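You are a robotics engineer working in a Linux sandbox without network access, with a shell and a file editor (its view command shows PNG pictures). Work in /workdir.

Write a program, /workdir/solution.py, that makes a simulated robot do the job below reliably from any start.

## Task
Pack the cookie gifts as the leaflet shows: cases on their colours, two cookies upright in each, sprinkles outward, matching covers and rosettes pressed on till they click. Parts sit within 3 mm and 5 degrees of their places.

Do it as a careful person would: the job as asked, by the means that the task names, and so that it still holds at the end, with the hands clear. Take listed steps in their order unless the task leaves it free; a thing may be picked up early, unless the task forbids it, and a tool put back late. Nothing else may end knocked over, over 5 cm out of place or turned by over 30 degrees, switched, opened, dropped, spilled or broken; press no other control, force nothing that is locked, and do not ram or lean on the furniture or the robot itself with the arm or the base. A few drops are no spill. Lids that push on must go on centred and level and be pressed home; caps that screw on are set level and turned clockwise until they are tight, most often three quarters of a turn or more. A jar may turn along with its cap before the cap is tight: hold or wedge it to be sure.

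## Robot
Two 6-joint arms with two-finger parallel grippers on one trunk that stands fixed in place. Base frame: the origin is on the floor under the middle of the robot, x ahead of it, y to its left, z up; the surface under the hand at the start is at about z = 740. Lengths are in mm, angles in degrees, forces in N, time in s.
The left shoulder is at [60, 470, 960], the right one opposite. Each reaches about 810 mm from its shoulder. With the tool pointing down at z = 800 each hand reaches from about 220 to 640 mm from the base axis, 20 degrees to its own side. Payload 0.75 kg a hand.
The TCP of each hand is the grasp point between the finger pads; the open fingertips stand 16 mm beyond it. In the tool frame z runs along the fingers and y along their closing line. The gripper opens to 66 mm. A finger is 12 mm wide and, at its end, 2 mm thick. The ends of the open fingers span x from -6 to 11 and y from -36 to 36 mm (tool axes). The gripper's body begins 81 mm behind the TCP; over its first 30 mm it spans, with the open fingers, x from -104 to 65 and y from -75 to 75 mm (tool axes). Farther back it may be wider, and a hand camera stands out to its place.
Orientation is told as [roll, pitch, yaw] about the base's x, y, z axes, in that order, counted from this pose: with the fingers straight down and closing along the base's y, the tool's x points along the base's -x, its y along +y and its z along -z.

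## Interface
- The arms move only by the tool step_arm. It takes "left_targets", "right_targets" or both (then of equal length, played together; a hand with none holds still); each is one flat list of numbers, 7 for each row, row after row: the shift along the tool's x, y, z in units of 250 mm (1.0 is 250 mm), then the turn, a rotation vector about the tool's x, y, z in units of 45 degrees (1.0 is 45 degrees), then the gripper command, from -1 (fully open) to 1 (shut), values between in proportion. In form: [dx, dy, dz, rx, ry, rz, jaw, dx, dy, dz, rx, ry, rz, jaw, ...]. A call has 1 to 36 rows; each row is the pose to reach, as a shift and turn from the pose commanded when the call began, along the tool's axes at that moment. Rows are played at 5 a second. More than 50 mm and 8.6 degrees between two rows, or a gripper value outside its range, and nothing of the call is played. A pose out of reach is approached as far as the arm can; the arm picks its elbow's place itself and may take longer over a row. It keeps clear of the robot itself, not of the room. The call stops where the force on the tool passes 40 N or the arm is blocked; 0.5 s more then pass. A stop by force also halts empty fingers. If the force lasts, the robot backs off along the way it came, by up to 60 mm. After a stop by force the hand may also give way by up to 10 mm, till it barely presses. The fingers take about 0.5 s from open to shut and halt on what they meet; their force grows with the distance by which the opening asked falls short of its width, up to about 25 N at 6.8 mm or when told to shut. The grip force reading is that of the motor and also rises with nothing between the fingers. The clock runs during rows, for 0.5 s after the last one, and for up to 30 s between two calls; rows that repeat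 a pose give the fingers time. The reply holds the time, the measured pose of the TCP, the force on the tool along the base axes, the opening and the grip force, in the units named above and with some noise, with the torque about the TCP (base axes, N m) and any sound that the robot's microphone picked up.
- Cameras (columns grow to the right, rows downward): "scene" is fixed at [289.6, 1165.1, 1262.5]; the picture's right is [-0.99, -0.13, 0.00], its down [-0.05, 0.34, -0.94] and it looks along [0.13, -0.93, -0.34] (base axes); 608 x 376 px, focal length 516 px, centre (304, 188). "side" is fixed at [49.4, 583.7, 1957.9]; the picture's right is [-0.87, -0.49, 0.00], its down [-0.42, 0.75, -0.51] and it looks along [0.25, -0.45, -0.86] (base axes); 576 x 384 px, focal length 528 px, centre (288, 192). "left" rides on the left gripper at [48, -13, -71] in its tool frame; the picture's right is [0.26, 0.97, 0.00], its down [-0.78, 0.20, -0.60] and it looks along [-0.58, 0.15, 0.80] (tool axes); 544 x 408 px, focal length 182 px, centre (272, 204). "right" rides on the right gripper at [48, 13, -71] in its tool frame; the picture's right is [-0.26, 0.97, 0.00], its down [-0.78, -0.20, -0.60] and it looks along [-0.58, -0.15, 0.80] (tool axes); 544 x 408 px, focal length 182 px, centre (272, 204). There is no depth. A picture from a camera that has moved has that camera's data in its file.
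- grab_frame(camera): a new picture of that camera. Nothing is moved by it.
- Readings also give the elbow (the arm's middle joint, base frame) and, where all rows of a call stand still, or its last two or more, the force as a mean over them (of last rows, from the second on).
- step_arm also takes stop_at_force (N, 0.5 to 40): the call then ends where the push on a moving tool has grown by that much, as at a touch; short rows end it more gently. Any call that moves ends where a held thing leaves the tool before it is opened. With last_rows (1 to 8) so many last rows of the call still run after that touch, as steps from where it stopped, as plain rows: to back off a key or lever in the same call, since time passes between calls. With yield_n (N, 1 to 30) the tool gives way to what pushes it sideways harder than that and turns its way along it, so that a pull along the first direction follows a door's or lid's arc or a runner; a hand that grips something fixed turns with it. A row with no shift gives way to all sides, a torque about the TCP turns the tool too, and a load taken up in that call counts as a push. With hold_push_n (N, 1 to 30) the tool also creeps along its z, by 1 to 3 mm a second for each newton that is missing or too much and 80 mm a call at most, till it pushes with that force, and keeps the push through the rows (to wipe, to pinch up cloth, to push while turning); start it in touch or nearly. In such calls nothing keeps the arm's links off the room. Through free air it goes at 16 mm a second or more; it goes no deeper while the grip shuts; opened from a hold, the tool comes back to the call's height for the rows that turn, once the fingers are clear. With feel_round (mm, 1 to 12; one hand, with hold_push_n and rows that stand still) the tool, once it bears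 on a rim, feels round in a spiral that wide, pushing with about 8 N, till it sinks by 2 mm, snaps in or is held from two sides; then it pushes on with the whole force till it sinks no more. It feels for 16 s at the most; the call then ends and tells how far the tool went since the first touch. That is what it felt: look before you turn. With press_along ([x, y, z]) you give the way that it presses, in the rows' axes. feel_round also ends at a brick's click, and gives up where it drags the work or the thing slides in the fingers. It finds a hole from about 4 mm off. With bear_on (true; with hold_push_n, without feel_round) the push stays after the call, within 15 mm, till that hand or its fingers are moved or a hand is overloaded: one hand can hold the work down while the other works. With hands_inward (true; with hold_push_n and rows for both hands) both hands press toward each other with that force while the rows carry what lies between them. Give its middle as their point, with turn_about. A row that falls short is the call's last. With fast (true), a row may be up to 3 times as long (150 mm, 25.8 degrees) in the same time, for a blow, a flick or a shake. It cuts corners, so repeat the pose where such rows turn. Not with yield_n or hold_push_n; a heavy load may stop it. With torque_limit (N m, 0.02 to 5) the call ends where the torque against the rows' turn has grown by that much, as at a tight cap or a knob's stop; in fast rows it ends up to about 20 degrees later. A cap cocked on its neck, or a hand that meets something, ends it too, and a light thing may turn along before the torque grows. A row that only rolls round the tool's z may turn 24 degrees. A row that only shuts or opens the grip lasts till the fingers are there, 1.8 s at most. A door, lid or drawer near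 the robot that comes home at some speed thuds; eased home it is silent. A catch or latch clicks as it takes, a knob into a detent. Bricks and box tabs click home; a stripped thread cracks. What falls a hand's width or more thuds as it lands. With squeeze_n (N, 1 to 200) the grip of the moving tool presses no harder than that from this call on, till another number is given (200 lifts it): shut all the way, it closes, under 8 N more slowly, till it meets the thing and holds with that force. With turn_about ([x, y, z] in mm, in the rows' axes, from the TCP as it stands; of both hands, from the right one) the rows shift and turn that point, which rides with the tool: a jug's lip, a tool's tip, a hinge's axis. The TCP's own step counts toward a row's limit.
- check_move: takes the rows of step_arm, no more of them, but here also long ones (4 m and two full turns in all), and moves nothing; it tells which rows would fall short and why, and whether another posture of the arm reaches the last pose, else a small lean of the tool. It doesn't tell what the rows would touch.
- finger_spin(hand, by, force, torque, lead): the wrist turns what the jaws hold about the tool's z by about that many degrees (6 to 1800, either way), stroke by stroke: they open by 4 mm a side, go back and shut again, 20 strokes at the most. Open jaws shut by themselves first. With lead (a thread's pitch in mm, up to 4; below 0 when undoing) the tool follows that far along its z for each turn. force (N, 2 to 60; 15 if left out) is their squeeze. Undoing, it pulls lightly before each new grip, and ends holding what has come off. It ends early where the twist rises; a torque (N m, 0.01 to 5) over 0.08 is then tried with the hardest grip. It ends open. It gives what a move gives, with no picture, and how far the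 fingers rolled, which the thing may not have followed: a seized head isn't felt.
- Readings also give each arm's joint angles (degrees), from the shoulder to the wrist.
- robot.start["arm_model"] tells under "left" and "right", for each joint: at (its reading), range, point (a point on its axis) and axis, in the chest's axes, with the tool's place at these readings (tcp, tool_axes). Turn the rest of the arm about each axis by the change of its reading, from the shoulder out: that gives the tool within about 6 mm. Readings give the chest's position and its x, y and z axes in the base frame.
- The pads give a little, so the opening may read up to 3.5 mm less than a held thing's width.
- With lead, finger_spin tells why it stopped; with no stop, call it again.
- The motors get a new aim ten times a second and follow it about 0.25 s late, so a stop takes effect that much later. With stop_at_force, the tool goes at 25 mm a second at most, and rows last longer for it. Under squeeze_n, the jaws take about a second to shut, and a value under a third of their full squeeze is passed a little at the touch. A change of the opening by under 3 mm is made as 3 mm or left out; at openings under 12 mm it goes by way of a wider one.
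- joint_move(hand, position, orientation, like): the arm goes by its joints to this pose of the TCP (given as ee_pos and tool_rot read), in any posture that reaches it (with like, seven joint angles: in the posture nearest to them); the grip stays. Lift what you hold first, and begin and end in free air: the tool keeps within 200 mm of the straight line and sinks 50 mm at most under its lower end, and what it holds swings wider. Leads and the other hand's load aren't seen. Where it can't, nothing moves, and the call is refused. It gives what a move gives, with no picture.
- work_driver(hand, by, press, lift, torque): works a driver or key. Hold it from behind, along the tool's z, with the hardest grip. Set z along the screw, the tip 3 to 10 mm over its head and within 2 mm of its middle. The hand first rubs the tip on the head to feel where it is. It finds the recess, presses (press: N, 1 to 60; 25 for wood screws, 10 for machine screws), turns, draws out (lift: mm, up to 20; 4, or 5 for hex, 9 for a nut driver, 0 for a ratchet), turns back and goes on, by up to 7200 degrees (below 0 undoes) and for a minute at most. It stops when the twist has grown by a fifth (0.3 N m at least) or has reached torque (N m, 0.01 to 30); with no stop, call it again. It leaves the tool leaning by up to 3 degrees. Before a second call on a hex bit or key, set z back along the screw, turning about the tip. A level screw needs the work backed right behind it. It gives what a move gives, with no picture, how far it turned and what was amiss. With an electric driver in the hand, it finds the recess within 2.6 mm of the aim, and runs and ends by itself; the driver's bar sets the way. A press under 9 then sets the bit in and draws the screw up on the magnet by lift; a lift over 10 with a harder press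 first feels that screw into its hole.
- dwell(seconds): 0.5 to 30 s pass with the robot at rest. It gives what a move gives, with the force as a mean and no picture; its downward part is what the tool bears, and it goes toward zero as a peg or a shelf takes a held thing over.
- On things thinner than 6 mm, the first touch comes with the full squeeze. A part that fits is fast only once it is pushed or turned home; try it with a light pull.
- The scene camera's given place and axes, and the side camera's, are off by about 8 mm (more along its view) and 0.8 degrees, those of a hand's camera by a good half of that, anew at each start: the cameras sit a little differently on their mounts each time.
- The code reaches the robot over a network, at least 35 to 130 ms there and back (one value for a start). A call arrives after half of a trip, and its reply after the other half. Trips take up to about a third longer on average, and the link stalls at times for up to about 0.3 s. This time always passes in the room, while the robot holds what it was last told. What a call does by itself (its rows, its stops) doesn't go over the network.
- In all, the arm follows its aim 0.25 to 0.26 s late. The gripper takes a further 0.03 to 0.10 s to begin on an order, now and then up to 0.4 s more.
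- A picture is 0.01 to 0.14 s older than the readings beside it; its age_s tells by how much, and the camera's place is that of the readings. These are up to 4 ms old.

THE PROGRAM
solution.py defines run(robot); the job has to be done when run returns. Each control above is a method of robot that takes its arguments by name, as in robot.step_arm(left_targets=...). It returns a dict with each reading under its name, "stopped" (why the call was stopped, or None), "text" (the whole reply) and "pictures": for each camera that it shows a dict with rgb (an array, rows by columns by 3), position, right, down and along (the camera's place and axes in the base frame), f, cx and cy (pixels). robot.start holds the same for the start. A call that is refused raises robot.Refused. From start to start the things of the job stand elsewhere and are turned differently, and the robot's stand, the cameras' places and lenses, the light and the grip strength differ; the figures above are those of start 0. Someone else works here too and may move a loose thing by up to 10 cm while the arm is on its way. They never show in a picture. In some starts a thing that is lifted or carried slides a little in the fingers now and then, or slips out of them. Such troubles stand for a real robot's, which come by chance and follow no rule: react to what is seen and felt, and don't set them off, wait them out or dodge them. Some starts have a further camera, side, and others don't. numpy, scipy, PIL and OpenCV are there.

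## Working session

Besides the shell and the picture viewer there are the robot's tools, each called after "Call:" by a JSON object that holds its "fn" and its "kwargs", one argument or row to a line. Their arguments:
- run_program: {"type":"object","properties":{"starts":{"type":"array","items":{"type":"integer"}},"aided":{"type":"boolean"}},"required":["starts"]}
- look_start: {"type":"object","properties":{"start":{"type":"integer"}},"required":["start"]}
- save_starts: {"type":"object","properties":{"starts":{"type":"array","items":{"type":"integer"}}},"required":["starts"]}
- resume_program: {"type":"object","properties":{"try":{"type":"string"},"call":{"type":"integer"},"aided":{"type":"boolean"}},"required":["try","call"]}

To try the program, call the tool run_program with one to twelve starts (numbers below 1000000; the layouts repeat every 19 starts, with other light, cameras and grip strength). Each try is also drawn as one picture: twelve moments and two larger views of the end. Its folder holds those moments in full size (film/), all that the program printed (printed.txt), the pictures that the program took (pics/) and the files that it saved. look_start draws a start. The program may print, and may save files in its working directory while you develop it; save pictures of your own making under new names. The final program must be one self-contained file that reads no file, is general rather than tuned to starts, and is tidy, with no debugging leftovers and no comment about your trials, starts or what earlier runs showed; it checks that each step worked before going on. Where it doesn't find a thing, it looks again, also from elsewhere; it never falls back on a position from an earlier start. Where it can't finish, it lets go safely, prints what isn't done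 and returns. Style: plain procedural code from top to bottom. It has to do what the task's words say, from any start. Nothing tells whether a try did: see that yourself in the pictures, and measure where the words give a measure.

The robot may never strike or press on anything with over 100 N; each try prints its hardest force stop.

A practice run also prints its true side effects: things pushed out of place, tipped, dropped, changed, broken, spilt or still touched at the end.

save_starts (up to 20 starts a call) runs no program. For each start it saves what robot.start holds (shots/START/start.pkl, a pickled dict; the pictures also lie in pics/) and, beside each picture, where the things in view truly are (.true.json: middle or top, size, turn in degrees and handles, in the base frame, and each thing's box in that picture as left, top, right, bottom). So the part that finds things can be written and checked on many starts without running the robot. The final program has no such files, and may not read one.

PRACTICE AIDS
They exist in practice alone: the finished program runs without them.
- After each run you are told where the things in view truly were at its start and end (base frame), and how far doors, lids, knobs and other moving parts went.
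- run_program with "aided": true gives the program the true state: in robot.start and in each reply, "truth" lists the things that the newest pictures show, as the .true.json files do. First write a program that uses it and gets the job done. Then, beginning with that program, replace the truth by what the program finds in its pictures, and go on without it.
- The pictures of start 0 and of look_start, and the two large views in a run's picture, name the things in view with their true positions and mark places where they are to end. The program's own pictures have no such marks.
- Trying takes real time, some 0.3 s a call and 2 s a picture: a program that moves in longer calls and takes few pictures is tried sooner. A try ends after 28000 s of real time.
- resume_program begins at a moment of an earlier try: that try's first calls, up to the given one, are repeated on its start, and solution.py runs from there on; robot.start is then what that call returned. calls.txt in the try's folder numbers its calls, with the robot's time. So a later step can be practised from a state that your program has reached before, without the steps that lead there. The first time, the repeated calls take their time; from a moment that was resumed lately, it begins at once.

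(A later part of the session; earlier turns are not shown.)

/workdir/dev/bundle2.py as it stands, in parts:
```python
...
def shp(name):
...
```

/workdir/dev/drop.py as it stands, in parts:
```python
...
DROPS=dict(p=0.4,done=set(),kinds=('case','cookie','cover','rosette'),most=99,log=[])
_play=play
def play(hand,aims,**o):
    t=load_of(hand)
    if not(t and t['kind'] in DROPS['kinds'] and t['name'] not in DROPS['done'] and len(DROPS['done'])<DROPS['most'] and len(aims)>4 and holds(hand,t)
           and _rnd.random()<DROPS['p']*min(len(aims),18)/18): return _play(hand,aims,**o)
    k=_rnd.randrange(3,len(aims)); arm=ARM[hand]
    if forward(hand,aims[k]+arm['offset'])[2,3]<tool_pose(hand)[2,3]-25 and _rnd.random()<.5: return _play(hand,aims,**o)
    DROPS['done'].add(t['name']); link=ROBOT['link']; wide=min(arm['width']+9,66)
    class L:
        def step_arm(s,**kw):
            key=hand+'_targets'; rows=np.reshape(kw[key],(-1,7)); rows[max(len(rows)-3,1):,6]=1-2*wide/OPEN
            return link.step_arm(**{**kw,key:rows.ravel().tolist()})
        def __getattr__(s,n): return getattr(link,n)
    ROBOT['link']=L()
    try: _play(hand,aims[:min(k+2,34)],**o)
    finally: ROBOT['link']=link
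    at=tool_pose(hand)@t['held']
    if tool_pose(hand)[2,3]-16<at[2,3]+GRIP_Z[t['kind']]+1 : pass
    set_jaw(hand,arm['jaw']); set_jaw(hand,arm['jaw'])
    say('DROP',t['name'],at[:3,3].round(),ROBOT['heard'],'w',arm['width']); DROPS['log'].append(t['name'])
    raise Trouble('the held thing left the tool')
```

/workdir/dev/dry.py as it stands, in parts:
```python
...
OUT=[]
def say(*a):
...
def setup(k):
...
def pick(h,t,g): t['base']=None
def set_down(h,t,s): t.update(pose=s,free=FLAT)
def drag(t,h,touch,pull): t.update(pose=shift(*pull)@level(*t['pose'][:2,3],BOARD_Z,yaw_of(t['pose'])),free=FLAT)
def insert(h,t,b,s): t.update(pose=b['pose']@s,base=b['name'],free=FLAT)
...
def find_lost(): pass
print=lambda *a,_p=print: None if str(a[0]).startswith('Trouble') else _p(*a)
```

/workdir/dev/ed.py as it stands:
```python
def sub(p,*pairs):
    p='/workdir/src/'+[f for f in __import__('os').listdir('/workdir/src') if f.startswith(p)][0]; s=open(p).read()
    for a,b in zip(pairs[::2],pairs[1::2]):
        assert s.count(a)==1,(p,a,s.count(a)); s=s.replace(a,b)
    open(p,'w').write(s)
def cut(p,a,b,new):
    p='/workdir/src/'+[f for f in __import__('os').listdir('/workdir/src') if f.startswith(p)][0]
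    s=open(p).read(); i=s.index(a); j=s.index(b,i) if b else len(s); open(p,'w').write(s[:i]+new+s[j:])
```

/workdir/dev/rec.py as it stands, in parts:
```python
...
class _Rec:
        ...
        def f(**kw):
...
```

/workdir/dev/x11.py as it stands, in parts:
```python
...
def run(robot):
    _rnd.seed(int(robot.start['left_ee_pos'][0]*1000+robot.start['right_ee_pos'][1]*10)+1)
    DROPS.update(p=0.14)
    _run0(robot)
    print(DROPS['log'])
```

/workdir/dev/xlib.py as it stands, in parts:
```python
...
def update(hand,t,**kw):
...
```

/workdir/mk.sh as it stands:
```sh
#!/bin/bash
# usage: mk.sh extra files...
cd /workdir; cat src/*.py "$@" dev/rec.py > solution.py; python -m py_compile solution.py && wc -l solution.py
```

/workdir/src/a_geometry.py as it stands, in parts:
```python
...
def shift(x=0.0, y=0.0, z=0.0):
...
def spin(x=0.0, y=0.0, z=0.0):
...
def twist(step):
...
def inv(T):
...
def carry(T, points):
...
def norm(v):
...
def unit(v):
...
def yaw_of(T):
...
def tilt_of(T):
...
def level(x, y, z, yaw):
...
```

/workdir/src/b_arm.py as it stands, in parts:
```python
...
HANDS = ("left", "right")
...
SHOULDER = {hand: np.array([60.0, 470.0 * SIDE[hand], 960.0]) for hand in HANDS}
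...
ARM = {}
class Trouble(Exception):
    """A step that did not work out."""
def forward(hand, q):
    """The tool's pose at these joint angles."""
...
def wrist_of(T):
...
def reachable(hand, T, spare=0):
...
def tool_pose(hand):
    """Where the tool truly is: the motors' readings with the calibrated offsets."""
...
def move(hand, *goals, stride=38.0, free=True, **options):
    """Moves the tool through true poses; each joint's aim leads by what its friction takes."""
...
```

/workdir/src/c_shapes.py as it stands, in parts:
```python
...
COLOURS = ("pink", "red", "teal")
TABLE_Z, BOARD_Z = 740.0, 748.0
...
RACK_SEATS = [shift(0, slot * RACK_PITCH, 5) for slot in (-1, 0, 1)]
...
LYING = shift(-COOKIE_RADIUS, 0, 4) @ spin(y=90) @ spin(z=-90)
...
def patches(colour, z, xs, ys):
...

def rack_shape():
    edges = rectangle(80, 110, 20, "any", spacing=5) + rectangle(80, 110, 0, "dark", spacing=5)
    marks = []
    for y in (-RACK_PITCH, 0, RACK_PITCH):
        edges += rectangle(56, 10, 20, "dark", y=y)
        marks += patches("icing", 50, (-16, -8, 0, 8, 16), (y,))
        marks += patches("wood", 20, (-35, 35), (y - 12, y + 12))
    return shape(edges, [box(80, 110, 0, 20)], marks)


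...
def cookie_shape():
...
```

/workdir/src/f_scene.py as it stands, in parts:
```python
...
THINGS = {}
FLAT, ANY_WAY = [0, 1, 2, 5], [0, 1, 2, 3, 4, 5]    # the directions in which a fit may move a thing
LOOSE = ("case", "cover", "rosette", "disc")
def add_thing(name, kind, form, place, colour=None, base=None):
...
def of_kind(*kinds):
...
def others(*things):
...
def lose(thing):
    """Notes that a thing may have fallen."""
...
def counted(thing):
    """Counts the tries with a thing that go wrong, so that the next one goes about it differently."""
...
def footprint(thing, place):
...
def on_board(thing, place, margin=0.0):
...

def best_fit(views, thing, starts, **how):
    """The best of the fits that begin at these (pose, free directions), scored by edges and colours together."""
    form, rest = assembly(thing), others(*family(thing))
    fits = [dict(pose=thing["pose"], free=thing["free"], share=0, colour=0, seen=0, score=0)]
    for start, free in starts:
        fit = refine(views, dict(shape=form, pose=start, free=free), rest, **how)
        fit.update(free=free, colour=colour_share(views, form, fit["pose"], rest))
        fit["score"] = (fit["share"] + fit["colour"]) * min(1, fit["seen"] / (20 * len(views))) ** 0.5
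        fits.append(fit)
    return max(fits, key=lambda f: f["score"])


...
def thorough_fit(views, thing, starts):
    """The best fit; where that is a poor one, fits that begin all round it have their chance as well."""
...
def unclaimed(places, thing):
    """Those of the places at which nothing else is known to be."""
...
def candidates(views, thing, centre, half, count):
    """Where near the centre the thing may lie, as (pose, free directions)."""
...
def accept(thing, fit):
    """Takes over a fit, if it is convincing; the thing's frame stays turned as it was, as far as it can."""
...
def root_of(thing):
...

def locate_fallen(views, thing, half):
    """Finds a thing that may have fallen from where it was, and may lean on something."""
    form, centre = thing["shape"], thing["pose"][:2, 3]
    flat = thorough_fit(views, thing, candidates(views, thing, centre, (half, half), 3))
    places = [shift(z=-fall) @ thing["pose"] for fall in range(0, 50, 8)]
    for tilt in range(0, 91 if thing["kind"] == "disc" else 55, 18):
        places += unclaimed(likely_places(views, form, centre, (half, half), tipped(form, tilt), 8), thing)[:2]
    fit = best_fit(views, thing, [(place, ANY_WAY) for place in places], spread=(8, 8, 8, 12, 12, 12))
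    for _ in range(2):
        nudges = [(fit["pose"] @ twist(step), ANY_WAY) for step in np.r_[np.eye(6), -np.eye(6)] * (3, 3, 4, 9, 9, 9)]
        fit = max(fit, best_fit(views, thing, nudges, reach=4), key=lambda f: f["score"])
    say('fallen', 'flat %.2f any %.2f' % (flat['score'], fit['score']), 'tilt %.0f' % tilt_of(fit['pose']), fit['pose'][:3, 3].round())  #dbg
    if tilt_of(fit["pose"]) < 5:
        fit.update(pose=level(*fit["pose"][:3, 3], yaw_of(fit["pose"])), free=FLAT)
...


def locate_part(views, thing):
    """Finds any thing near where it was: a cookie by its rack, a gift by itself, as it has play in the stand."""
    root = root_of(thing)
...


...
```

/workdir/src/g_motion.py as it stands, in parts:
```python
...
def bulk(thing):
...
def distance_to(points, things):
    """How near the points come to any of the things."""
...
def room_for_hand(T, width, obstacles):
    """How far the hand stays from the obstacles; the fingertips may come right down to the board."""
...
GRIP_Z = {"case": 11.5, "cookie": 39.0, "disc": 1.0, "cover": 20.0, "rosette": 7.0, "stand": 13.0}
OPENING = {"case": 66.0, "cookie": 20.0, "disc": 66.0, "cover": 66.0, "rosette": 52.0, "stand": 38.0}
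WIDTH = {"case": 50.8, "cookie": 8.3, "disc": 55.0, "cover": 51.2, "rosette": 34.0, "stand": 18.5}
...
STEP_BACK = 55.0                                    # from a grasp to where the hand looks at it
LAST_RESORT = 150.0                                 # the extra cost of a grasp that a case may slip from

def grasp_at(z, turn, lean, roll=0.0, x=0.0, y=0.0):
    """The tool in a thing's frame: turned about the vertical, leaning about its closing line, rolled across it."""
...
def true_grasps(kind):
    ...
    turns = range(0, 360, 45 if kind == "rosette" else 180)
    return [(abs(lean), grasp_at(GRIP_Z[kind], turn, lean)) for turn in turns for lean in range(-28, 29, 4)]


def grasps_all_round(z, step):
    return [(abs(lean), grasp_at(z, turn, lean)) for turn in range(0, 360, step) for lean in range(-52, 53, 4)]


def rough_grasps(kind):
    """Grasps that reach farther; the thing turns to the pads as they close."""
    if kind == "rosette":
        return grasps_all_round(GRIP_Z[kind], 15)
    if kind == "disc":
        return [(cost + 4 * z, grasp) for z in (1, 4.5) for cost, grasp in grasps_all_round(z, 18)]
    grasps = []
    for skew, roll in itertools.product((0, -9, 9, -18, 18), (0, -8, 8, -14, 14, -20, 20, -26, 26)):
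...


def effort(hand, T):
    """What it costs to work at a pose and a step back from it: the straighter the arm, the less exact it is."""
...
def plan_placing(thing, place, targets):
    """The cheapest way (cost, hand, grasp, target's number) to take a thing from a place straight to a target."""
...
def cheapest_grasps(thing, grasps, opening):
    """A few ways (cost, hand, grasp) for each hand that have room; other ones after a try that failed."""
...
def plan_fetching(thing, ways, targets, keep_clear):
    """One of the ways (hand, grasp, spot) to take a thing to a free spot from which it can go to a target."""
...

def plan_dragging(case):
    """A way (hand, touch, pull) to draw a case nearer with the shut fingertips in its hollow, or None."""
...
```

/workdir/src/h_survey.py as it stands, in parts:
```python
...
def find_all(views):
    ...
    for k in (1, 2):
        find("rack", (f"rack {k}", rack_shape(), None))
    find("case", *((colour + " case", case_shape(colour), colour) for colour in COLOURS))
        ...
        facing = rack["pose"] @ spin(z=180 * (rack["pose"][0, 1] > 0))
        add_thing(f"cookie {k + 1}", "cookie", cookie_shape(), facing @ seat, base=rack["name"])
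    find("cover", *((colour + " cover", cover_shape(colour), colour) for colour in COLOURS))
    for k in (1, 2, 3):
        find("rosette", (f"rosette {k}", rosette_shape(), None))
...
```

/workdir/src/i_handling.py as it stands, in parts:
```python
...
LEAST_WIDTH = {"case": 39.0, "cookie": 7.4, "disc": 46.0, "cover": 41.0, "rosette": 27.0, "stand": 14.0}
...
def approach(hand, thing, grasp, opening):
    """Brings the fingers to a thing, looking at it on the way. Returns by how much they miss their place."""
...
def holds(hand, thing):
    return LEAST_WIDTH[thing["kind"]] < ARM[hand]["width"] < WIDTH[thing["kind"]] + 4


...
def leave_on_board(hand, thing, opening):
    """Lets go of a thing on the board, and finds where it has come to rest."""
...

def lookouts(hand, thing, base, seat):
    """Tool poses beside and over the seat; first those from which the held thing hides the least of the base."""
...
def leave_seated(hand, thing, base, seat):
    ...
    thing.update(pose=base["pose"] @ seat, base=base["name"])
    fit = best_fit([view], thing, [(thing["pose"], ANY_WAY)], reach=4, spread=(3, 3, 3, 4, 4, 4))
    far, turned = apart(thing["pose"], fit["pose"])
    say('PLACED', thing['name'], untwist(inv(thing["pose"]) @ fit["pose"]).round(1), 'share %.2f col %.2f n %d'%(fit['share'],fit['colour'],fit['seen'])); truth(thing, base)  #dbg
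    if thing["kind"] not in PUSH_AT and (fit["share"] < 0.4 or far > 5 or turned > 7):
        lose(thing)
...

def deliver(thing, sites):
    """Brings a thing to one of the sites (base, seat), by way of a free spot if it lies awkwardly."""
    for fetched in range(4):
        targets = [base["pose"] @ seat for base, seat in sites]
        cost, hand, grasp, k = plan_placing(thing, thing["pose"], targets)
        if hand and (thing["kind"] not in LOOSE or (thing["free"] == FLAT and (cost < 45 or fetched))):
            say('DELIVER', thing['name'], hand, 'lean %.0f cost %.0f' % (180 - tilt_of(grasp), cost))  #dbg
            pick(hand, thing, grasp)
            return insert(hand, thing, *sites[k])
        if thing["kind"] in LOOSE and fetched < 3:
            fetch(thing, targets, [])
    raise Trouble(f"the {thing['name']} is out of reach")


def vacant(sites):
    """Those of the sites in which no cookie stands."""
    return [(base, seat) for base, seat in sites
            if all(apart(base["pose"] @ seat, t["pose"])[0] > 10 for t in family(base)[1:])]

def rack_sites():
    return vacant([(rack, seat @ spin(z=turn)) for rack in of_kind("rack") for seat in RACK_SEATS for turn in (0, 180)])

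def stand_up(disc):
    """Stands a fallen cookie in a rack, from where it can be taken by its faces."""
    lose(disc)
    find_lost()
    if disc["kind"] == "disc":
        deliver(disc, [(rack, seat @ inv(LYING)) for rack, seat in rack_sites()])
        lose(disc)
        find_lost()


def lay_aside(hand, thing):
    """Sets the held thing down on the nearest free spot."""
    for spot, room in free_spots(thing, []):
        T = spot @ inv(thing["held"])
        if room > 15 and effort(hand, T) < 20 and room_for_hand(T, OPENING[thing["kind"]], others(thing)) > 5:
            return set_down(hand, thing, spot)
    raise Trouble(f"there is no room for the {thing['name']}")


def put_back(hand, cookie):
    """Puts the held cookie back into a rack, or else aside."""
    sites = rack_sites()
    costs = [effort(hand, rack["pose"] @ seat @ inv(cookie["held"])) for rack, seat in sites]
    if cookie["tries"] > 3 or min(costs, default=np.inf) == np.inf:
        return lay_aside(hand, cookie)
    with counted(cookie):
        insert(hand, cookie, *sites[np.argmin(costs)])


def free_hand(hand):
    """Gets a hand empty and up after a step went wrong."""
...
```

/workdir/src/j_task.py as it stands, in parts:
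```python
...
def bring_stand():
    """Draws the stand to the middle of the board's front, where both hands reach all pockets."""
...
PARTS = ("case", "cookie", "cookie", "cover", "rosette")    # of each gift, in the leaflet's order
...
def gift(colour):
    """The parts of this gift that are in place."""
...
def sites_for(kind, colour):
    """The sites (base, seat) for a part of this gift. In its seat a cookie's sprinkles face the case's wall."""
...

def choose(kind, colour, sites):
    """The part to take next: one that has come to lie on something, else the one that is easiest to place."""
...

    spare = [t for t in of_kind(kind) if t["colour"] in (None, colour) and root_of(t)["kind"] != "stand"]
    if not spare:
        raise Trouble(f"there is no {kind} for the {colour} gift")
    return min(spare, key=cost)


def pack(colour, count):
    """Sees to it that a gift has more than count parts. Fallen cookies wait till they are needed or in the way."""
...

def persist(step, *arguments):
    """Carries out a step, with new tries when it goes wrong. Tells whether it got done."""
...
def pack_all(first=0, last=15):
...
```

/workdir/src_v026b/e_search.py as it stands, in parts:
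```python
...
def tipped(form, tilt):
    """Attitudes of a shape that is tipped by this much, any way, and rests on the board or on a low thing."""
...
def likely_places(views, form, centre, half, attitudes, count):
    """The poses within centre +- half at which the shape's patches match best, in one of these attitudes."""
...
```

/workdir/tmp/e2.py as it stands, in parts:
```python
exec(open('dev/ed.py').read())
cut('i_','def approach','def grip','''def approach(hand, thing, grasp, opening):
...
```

```bash
cd /workdir && cat > tmp/e3.py <<'EOF'
exec(open('dev/ed.py').read())
sub('i_','''    return LEAST_WIDTH[thing["kind"]] < ARM[hand]["width"] < WIDTH[thing["kind"]] + 4
''','''    return ARM[hand]["grip"] > 2 and LEAST_WIDTH[thing["kind"]] < ARM[hand]["width"] < WIDTH[thing["kind"]] + 4
''')
sub('c_','''def rack_shape():
''','''def rack_shape(full=False):
''','''        marks += patches("icing", 50, (-16, -8, 0, 8, 16), (y,))
''','''        marks += patches("icing", 50, (-16, -8, 0, 8, 16), (y,)) if full else []
''')
sub('h_','(f"rack {k}", rack_shape(), None)','(f"rack {k}", rack_shape(full=True), None)',
'''        add_thing(f"cookie {k + 1}", "cookie", cookie_shape(), facing @ seat, base=rack["name"])
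''','''        add_thing(f"cookie {k + 1}", "cookie", cookie_shape(), facing @ seat, base=rack["name"])
        rack["shape"] = rack_shape()
''')
sub('f_','''def best_fit(views, thing, starts, **how):''','''def best_fit(views, thing, starts, possible=None, **how):''',
'''        fits.append(fit)
    return max''','''        if possible is None or possible(thing, fit["pose"]):
            fits.append(fit)
    return max''')
cut('f_','def locate_fallen','def locate_part','''def can_lean(thing, place):
    """Whether a thing can rest like this: inside nothing, and touching something or standing on its edge."""
    around = [t for t in others(thing) if t["sure"]]
    points = carry(place, thing["shape"]["points"])
    if points[:, 2].min() < TABLE_Z - 4 or distance_to(points, around) < -5:
        return False
    return distance_to(carry(place, bulk(thing)), around) < 5 or tilt_of(place) > 80


def locate_fallen(views, thing, half):
    """Finds a thing that may have fallen from where it was, and may lean on something."""
    form, centre = thing["shape"], thing["pose"][:2, 3]
    flat = thorough_fit(views, thing, candidates(views, thing, centre, (half, half), 3))
    places = [shift(z=-fall) @ thing["pose"] for fall in range(0, 50, 8)]
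    for tilt in range(0, 91 if thing["kind"] == "disc" else 55, 18):
        places += unclaimed(likely_places(views, form, centre, (half, half), tipped(form, tilt), 8), thing)[:2]
    fit = best_fit(views, thing, [(place, ANY_WAY) for place in places], can_lean, spread=(8, 8, 8, 12, 12, 12))
    for _ in range(2):
        nudges = [(fit["pose"] @ twist(step), ANY_WAY) for step in np.r_[np.eye(6), -np.eye(6)] * (3, 3, 4, 9, 9, 9)]
        fit = max(fit, best_fit(views, thing, nudges, can_lean, reach=4), key=lambda f: f["score"])
    say('fallen', 'flat %.2f any %.2f' % (flat['score'], fit['score']), 'tilt %.0f' % tilt_of(fit['pose']), fit['pose'][:3, 3].round())  #dbg
    if tilt_of(fit["pose"]) < 5:
        fit.update(pose=level(*fit["pose"][:3, 3], yaw_of(fit["pose"])), free=FLAT)
    return accept(thing, fit if fit["score"] > flat["score"] + 0.08 else flat)


''')
sub('g_','''def grasps_all_round(z, step):
    return [(abs(lean), grasp_at(z, turn, lean)) for turn in range(0, 360, step) for lean in range(-52, 53, 4)]


''','','''        return grasps_all_round(GRIP_Z[kind], 15)
    if kind == "disc":
        return [(cost + 4 * z, grasp) for z in (1, 4.5) for cost, grasp in grasps_all_round(z, 18)]
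''','''        return [(abs(lean), grasp_at(GRIP_Z[kind], turn, lean))
                for turn in range(0, 360, 15) for lean in range(-44, 45, 4)]
    if kind == "disc":
        return [(abs(lean) + 4 * z, grasp_at(z, turn, lean))
                for z in (1, 4.5) for turn in range(0, 360, 18) for lean in range(-52, 53, 4)]
''')
cut('g_','def plan_dragging',None,'''def plan_shoving(case):
    """A way (hand, touch, stroke) to shove a case toward a shoulder with the side of the shut fingers, or None."""
    middle, ways = case["pose"][:3, 3], []
    for turn in range(0, 360, 15):
        facing = case["pose"] @ spin(z=turn)
        path = carry(facing, [(0, y, 10) for y in (15, 30, SHOVE)])
        gain = min(norm(middle - s) for s in SHOULDER.values()) - min(norm(path[-1] - s) for s in SHOULDER.values())
        if gain > 15 and distance_to(path, others(case)) > 48 and on_board(case, shift(*(path[-1] - middle)) @ facing):
            behind = footprint(case, spin(z=-turn))[:, 1].max() + 16
            touches = [(abs(lean) - gain, spin(z=turn) @ shift(y=-behind) @ spin(z=flip) @ grasp_at(3, 0, lean, x=-0.2 * lean))
                       for flip in (0, 180) for lean in range(-52, 53, 4)]
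            ways += [(*way, facing[:3, 1] * (behind - 35 + SHOVE)) for way in cheapest_grasps(case, touches, 0)]
    for _, hand, touch, stroke in sorted(ways, key=lambda way: way[0]):
        end = shift(*stroke) @ case["pose"] @ touch
        if effort(hand, end) < np.inf and room_for_hand(end, 0, others(case)) > 2:
            return hand, touch, stroke
    return None
''')
sub('g_','''LAST_RESORT = 150.0 ''','''SHOVE = 45.0                                        # how far a case is shoved at a time
LAST_RESORT = 150.0 ''')
cut('i_','def drag','def lookouts','''def shove(case, hand, touch, stroke):
    approach(hand, case, touch, 0)
    r = move(hand, shift(*stroke) @ case["pose"] @ touch, stride=8, free=False)
    say('shoved', r[hand + '_ft_force'])  #dbg
    case.update(held=inv(tool_pose(hand)) @ shift(*(SHOVE * unit(stroke))) @ case["pose"], hand=hand)
    leave_on_board(hand, case, 0)


def fetch(thing, targets, keep_clear):
    """Brings a thing to a free spot and returns True; a case that no safe grasp reaches is only shoved nearer."""
    ways = cheapest_grasps(thing, rough_grasps(thing["kind"]), OPENING[thing["kind"]])
    if thing["kind"] == "case" and thing["pose"][2, 3] < BOARD_Z + 4 and all(w[0] > LAST_RESORT for w in ways):
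        plan = plan_shoving(thing)
        if plan:
            say('SHOVE', thing['name'], thing['pose'][:2, 3], plan[0], 'lean %.0f' % (180 - tilt_of(plan[1])), plan[2])  #dbg
            shove(thing, *plan)
            return False
    hand, grasp, spot = plan_fetching(thing, ways, targets, keep_clear)
    say('FETCH', thing['name'], hand, 'cost %.0f lean %.0f' % (ways[0][0], 180 - tilt_of(grasp)), spot[:2, 3], round(yaw_of(spot)))  #dbg
    pick(hand, thing, grasp)
    set_down(hand, thing, spot)
    return True


''')
cut('i_','def deliver','def vacant','''def deliver(thing, sites):
    """Brings a thing to one of the sites (base, seat), by way of a free spot if it lies awkwardly."""
    ready = thing["kind"] not in LOOSE
    for _ in range(5):
        targets = [base["pose"] @ seat for base, seat in sites]
        cost, hand, grasp, k = plan_placing(thing, thing["pose"], targets)
        if hand and (ready or (cost < 45 and thing["free"] == FLAT)):
            say('DELIVER', thing['name'], hand, 'lean %.0f cost %.0f' % (180 - tilt_of(grasp), cost))  #dbg
            pick(hand, thing, grasp)
            return insert(hand, thing, *sites[k])
        if ready:
            break
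        ready = fetch(thing, targets, [])
    raise Trouble(f"the {thing['name']} is out of reach")


''')
cut('i_','def rack_sites','def lay_aside','')
sub('i_','''    sites = rack_sites()
''','''    sites = vacant([(rack, seat @ spin(z=turn)) for rack in of_kind("rack") for seat in RACK_SEATS for turn in (0, 180)])
''','''    fit = best_fit([view], thing, [(thing["pose"], ANY_WAY)], reach=4, spread=(3, 3, 3, 4, 4, 4))
''','''    starts = [(shift(z=z) @ thing["pose"], ANY_WAY) for z in (0, 6)]
    fit = best_fit([view], thing, starts, reach=4, spread=(3, 3, 3, 4, 4, 4))
''','''(fit["share"] < 0.4 or far > 5 or turned > 7)''','''(fit["share"] < 0.4 or fit["score"] < 0.95 or far > 4.5 or turned > 7)''')
cut('j_','def pack(','def persist','''def stand_up(disc):
    """Stands a fallen cookie in any slot that a slanting hand reaches, from where it can be taken by its faces."""
    lose(disc)
    find_lost()
    if disc["kind"] == "disc":
        sites = [site for colour in COLOURS if gift(colour) for site in sites_for("cookie", colour)]
        deliver(disc, [(case, seat @ inv(LYING)) for case, seat in sites])
        lose(disc)
        find_lost()


def pack(colour, count):
    """Sees to it that a gift has more than count parts."""
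    if len(gift(colour)) > count:
        return
    bring_stand()
    kind = PARTS[count]
    sites = sites_for(kind, colour)
    if kind == "cookie":
        sites = [min(sites, key=lambda site: (site[0]["pose"] @ site[1])[0, 3])]    # far slots suit fallen cookies
        for disc in of_kind("disc")[:1]:
            if disc["tries"] < 2 or not spares(kind, colour):
                with counted(disc):
                    stand_up(disc)
    thing = choose(kind, colour, sites)
    with counted(thing):
        deliver(thing, sites)


''')
sub('j_','''def choose(kind''','''def spares(kind, colour):
    return [t for t in of_kind(kind) if t["colour"] in (None, colour) and root_of(t)["kind"] != "stand"]


def choose(kind''','''    spare = [t for t in of_kind(kind) if t["colour"] in (None, colour) and root_of(t)["kind"] != "stand"]
    if not spare:
''','''    if not spares(kind, colour):
''','min(spare, key=cost)','min(spares(kind, colour), key=cost)')
EOF
python tmp/e3.py && ./mk.sh; sed -i "s/'DRAG'/'SHOVE'/; s/^def drag.*/def shove(t,h,touch,s): t.update(pose=shift(*(SHOVE*unit(s)))@level(*t['pose'][:2,3],BOARD_Z,yaw_of(t['pose'])),free=FLAT)/" dev/dry.py
grep -h PLACED runs/025_*/say.txt | grep cookie | python -c "
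import sys,re,numpy as np
v=np.array([[float(x) for x in re.findall(r'-?\d+\.?\d*',l[l.index('[',3):])] for l in sys.stdin]); print(np.sort(v[:,6]+v[:,7])[:8], np.sort(np.linalg.norm(v[:,:3],axis=1))[-5:],np.sort(np.linalg.norm(v[:,3:6],axis=1))[-5:])"
cat > tmp/dr2.py <<'EOF'
exec(open('/workdir/dev/dry.py').read())
# cases moved to the far middle; discs dropped
rng=np.random.default_rng(int(sys.argv[1]))
for k in rng.permutation(19)[:10]:
    setup(k); t=THINGS[rng.choice(COLOURS)+' case']
    for _ in range(200):
        P=level(rng.uniform(570,650),rng.uniform(-90,90),BOARD_Z,rng.uniform(0,180))
        if on_board(t,P) and distance_to(carry(P,bulk(t)),others(t))>10: break
    t['pose']=P; t0=time.time(); pack_all(0,3); print(k,t['name'],P[:2,3],[len(gift(c)) for c in COLOURS],'%.0fs'%(time.time()-t0)); print('   '+'\n   '.join([o for o in OUT if t['name'] in o][:6]))
EOF
(python tmp/dr2.py 1 > tmp/o1.txt 2>&1 &) ; python tmp/dr2.py 2 > tmp/o2.txt 2>&1; sleep 20; cat tmp/o1.txt tmp/o2.txt
```

```text
1993 solution.py
[1.03 1.04 1.04 1.06 1.07 1.08 1.09 1.09] [2.17485632 2.20227155 2.20454077 2.44335834 3.39411255] [3.15436206 3.85486705 3.92045916 3.96736688 4.07185461]
1 teal case [642.  65.] [1, 1, 1] 5s
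   FETCH teal case left cost 59 lean 42 [523.  75.] 166
10 red case [600. -69.] [1, 1, 1] 3s
   FETCH red case right cost 87 lean 37 [523. -66.] 94
18 teal case [576.   3.] [1, 1, 1] 1s
   FETCH teal case left cost 70 lean 48 [514.   7.] -25
16 teal case [591. -21.] [1, 1, 1] 1s
   FETCH teal case right cost 63 lean 42 [526. -14.] 35
7 pink case [581. -37.] [1, 1, 1] 4s
   FETCH pink case right cost 69 lean 25 [517. -33.] 31
11 pink case [620. -34.] [0, 1, 1] 7s
   TROUBLE there is no way to fetch the pink case 
   TROUBLE there is no way to fetch the pink case 
   TROUBLE there is no way to fetch the pink case 
   TROUBLE there is no way to fetch the pink case 
   TROUBLE there is no way to fetch the pink case 
   TROUBLE there is no way to fetch the pink case 
12 red case [637. -17.] [1, 0, 1] 12s
   TROUBLE there is no way to fetch the red case 
   TROUBLE there is no way to fetch the red case 
   TROUBLE there is no way to fetch the red case 
   TROUBLE there is no way to fetch the red case 
   TROUBLE there is no way to fetch the red case 
   TROUBLE there is no way to fetch the red case 
17 red case [582.  72.] [1, 1, 1] 1s
   
15 pink case [589.  81.] [1, 1, 1] 4s
   FETCH pink case left cost 65 lean 25 [522.  84.] 24
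2 pink case [576.  63.] [1, 1, 1] 5s
   FETCH pink case left cost 76 lean 25 [501.  26.] -84
6 red case [587. -72.] [1, 1, 1] 1s
   
17 red case [574.  86.] [1, 1, 1] 1s
   
7 teal case [577. -44.] [1, 1, 1] 4s
   FETCH teal case left cost 75 lean 48 [502. -32.] 82
10 pink case [645. -32.] [0, 1, 1] 8s
   TROUBLE there is no way to fetch the pink case 
   TROUBLE there is no way to fetch the pink case 
   TROUBLE there is no way to fetch the pink case 
   TROUBLE there is no way to fetch the pink case 
   TROUBLE there is no way to fetch the pink case 
   TROUBLE there is no way to fetch the pink case 
2 red case [581.  34.] [1, 1, 1] 5s
   FETCH red case left cost 73 lean 25 [516.  26.] 150
11 teal case [571. -41.] [1, 1, 1] 4s
   FETCH teal case right cost 75 lean 25 [472.  12.] 169
0 pink case [603.  79.] [1, 1, 1] 3s
   FETCH pink case left cost 64 lean 25 [521.  74.] 98
16 teal case [586.  68.] [1, 1, 1] 2s
   SHOVE teal case [586.  68.] left lean 40 [20. 58.  0.]
   FETCH teal case left cost 233 lean 20 [528. 106.] 101
18 teal case [606.   4.] [1, 1, 1] 1s
   FETCH teal case left cost 63 lean 42 [514.  27.] 101
15 pink case [588.  81.] [1, 1, 1] 4s
   FETCH pink case left cost 235 lean 25 [522. 104.] 69
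```

```bash
cd /workdir && python - <<'EOF'
exec(open('dev/ed.py').read())
sub('g_','grasp_at(3, 0, lean, x=-0.2 * lean)','grasp_at(11, 0, lean, x=-0.1 * lean)')
EOF
(python tmp/dr2.py 1 > tmp/o1.txt 2>&1 &) ; python tmp/dr2.py 2 > tmp/o2.txt 2>&1; sleep 10; cat tmp/o1.txt tmp/o2.txt | grep -B1 -A2 'SHOVE\|TROUBLE'
cat > tmp/dr3.py <<'EOF'
exec(open('/workdir/dev/dry.py').read())
rng=np.random.default_rng(int(sys.argv[1]))
def find_lost():
    for t in THINGS.values():
        if not t['sure']:
            t['sure']=True
            if tilt_of(t['pose']@LYING)<24: t.update(kind='cookie',shape=shp('cookie 1'),pose=t['pose']@LYING,free=FLAT)
def set_down(h,t,s): t.update(pose=s,free=FLAT)
_ins=insert
def insert(h,t,b,s):
    if t['kind']=='disc': OUT.append('STOOD '+t['name']+' '+b['name']+str((b['pose']@s)[:2,3]))
    _ins(h,t,b,s)
for k in rng.permutation(19)[:8]:
    setup(k); n=int(rng.integers(3,9)); pack_all(0,n); t=rng.choice(spares('cookie',None)); c=t['pose'][:2,3]; lose(t)
    for _ in range(200):
        P=level(*(c+rng.uniform(-120,120,2)),BOARD_Z,rng.uniform(0,360))
        if on_board(t,P) and distance_to(carry(P,bulk(t)),others(t))>3: break
    t.update(pose=P,sure=True); OUT.clear(); t0=time.time(); pack_all(n,9); print(k,n,t['name'],P[:2,3],[len(gift(c)) for c in COLOURS],'%.0fs'%(time.time()-t0)); print('   '+'\n   '.join(OUT[:6]))
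EOF
(python tmp/dr3.py 1 > tmp/o1.txt 2>&1 &) ; python tmp/dr3.py 2 > tmp/o2.txt 2>&1; sleep 20; cat tmp/o1.txt tmp/o2.txt
```

```text
11 pink case [620. -34.] [0, 1, 1] 7s
   TROUBLE there is no way to fetch the pink case 
   TROUBLE there is no way to fetch the pink case 
   TROUBLE there is no way to fetch the pink case 
   TROUBLE there is no way to fetch the pink case 
   TROUBLE there is no way to fetch the pink case 
   TROUBLE there is no way to fetch the pink case 
12 red case [637. -17.] [1, 0, 1] 11s
   TROUBLE there is no way to fetch the red case 
   TROUBLE there is no way to fetch the red case 
   TROUBLE there is no way to fetch the red case 
   TROUBLE there is no way to fetch the red case 
   TROUBLE there is no way to fetch the red case 
   TROUBLE there is no way to fetch the red case 
17 red case [582.  72.] [1, 1, 1] 1s
   
--
10 pink case [645. -32.] [0, 1, 1] 8s
   TROUBLE there is no way to fetch the pink case 
   TROUBLE there is no way to fetch the pink case 
   TROUBLE there is no way to fetch the pink case 
   TROUBLE there is no way to fetch the pink case 
   TROUBLE there is no way to fetch the pink case 
   TROUBLE there is no way to fetch the pink case 
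2 red case [581.  34.] [1, 1, 1] 5s
   FETCH red case left cost 73 lean 25 [516.  26.] 150
--
16 teal case [586.  68.] [1, 1, 1] 2s
   SHOVE teal case [586.  68.] left lean 40 [20. 58.  0.]
   FETCH teal case left cost 233 lean 20 [528. 106.] 101
18 teal case [606.   4.] [1, 1, 1] 1s
1 7 cookie 4 [525. 216.] [3, 3, 3] 2s
   FETCH cookie 4 left cost 4 lean 0 [509. 195.] 175
   STOOD cookie 4 teal case[365.  92.]
10 4 cookie 6 [404. 284.] [3, 3, 3] 2s
   FETCH cookie 6 left cost 4 lean 0 [357. 213.] 101
   STOOD cookie 6 red case[365.  -0.]
18 4 cookie 4 [ 568. -135.] [3, 3, 3] 2s
   FETCH cookie 4 right cost 20 lean 12 [514. -93.] 129
   STOOD cookie 4 pink case[356.  92.]
16 5 cookie 4 [ 459. -345.] [3, 3, 3] 2s
   FETCH cookie 4 right cost 4 lean 0 [ 415. -353.] 128
   STOOD cookie 4 red case[368.   0.]
7 7 cookie 5 [585. 311.] [3, 3, 3] 2s
   FETCH cookie 5 left cost 4 lean 0 [519. 207.] -171
   STOOD cookie 5 red case[360.   0.]
11 8 cookie 2 [327. 396.] [3, 3, 3] 0s
   STOOD cookie 2 red case[314.  -0.]
12 5 cookie 5 [440. 357.] [3, 3, 3] 2s
   FETCH cookie 5 left cost 4 lean 0 [424. 372.] 92
   STOOD cookie 5 red case[313.   0.]
17 6 cookie 2 [ 371. -195.] [3, 3, 3] 2s
   FETCH cookie 2 right cost 4 lean 0 [ 360. -207.] -89
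   STOOD cookie 2 red case[352.   0.]
6 6 cookie 1 [ 573. -141.] [3, 3, 3] 2s
   FETCH cookie 1 right cost 20 lean 16 [ 529. -144.] -174
   STOOD cookie 1 teal case[370. -92.]
17 3 cookie 3 [ 374. -274.] [3, 3, 3] 2s
   FETCH cookie 3 right cost 4 lean 0 [ 375. -267.] 94
   STOOD cookie 3 teal case[352. -92.]
7 5 cookie 4 [596. 274.] [3, 3, 3] 2s
   FETCH cookie 4 left cost 8 lean 4 [519. 207.] -117
   STOOD cookie 4 pink case[360.  92.]
10 8 cookie 2 [ 542. -153.] [3, 3, 3] 1s
   FETCH cookie 2 right cost 11 lean 4 [ 524. -126.] 172
   STOOD cookie 2 red case[365.  -0.]
2 5 cookie 2 [ 478. -229.] [3, 3, 3] 2s
   FETCH cookie 2 right cost 4 lean 0 [ 473. -214.] -169
   STOOD cookie 2 red case[359.  -0.]
11 3 cookie 5 [542. -17.] [3, 3, 3] 0s
   STOOD cookie 5 teal case[279.  92.]
0 7 cookie 5 [ 419. -335.] [3, 3, 3] 2s
   FETCH cookie 5 right cost 4 lean 0 [ 426. -365.] -55
   STOOD cookie 5 red case[362.  -0.]
16 7 cookie 5 [ 404. -359.] [3, 3, 3] 2s
   FETCH cookie 5 right cost 4 lean 0 [ 400. -352.] -120
   STOOD cookie 5 red case[368.   0.]
```

```bash
cd /workdir && cat > tmp/dr4.py <<'EOF'
exec(open('/workdir/dev/dry.py').read())
setup(11); bring_stand(); case=THINGS['pink case']; print(THINGS['board']['pose'][:2,3],[(t['name'],t['pose'][:2,3]) for t in of_kind('rack','stand','case')])
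case['pose']=level(620,-34,BOARD_Z,100); middle=case['pose'][:3,3]
for turn in range(0,360,15):
    facing = case["pose"] @ spin(z=turn); path = carry(facing, [(0, y, 10) for y in (15, 30, SHOVE)])
    gain = min(norm(middle - s) for s in SHOULDER.values()) - min(norm(path[-1] - s) for s in SHOULDER.values())
    if gain<5: continue
    behind = footprint(case, spin(z=-turn))[:, 1].max() + 16
    touches = [(abs(lean) - gain, spin(z=turn) @ shift(y=-behind) @ spin(z=flip) @ grasp_at(11, 0, lean, x=-0.1 * lean)) for flip in (0, 180) for lean in range(-52, 53, 4)]
    W=cheapest_grasps(case,touches,0)
    print(round(yaw_of(facing)+90),round(gain),round(distance_to(path,others(case))),on_board(case, shift(*(path[-1] - middle)) @ facing),[sum(reachable(h,case['pose']@g) for c,g in touches) for h in HANDS],[sum(effort(h,case['pose']@g)<1e9 for c,g in touches) for h in HANDS],len(W),[round(min(norm(wrist_of(case['pose']@g)-SHOULDER[h]) for c,g in touches)) for h in HANDS])
EOF
python tmp/dr4.py
```

```text
[417. 132.] [('stand', array([297.,   0.])), ('rack 1', array([446., 361.])), ('rack 2', array([447., -98.])), ('pink case', array([ 367., -228.])), ('red case', array([466., 238.])), ('teal case', array([558., 228.]))]
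190 41 1000 False [0, 0] [0, 0] 0 [665, 692]
205 45 1000 False [0, 0] [0, 0] 0 [633, 743]
220 46 1000 False [0, 0] [0, 0] 0 [605, 765]
235 44 1000 False [0, 0] [0, 0] 0 [586, 741]
250 39 1000 False [0, 0] [0, 0] 0 [580, 696]
265 31 1000 False [0, 0] [0, 0] 0 [592, 648]
-80 22 1000 False [0, 0] [0, 0] 0 [622, 603]
-65 11 1000 False [0, 3] [0, np.int64(3)] 0 [653, 571]
145 14 1000 False [0, 0] [0, 0] 0 [807, 581]
160 25 1000 False [0, 0] [0, 0] 0 [766, 617]
175 34 1000 False [0, 0] [0, 0] 0 [715, 655]
```

```bash
cd /workdir && python - <<'EOF'
exec(open('dev/ed.py').read())
sub('g_',' > 48 and on_board(case, shift(*(path[-1] - middle)) @ facing):',' > 48:')
s=open('dev/drop.py').read()
s=s.replace("and _rnd.random()<DROPS['p']*min(len(aims),18)/18)","and _rnd.random()<(DROPS['first'] if t.pop('fresh',0) else DROPS['p']*min(len(aims),18)/18))")
s=s.replace("    DROPS['done'].add(t['name'])","    if t['kind'] in('cookie',) and (forward(hand,aims[min(k+1,len(aims)-1)]+arm['offset'])@t['held'])[2,3]>805: return _play(hand,aims,**o)\n    DROPS['done'].add(t['name'])")
s=s.replace("    if tool_pose(hand)[2,3]-16<at[2,3]+GRIP_Z[t['kind']]+1 : pass\n","")
s+='''
_grip=grip
def grip(hand,thing,grasp):
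    thing['fresh']=1; return _grip(hand,thing,grasp)
'''
open('dev/drop.py','w').write(s)
s=open('dev/x11.py').read().replace("DROPS.update(p=0.14)","DROPS.update(p=0.07,first=0.22)"); open('dev/x11.py','w').write(s)
EOF
./mk.sh dev/drop.py dev/x11.py
cat > tmp/ev.sh <<'EOF'
#!/bin/bash
# ev.sh run [from] [n]
grep -n '=====\|TROUBLE\|DROP \|FOUND\|FETCH\|SHOVE\|shoved\|fallen\|DELIVER\|BAD\|PLACED\|NOT HOME\|CAUGHT\|SHORT' /workdir/runs/$1/say.txt | sed 's/  */ /g;s/\[ /[/g;s/ \]/]/g' | cut -c1-${W:-125} | awk -F: -v a=${2:-0} '$1>=a' | head -${3:-200}
EOF
chmod +x tmp/ev.sh
```

```text
2038 solution.py
```

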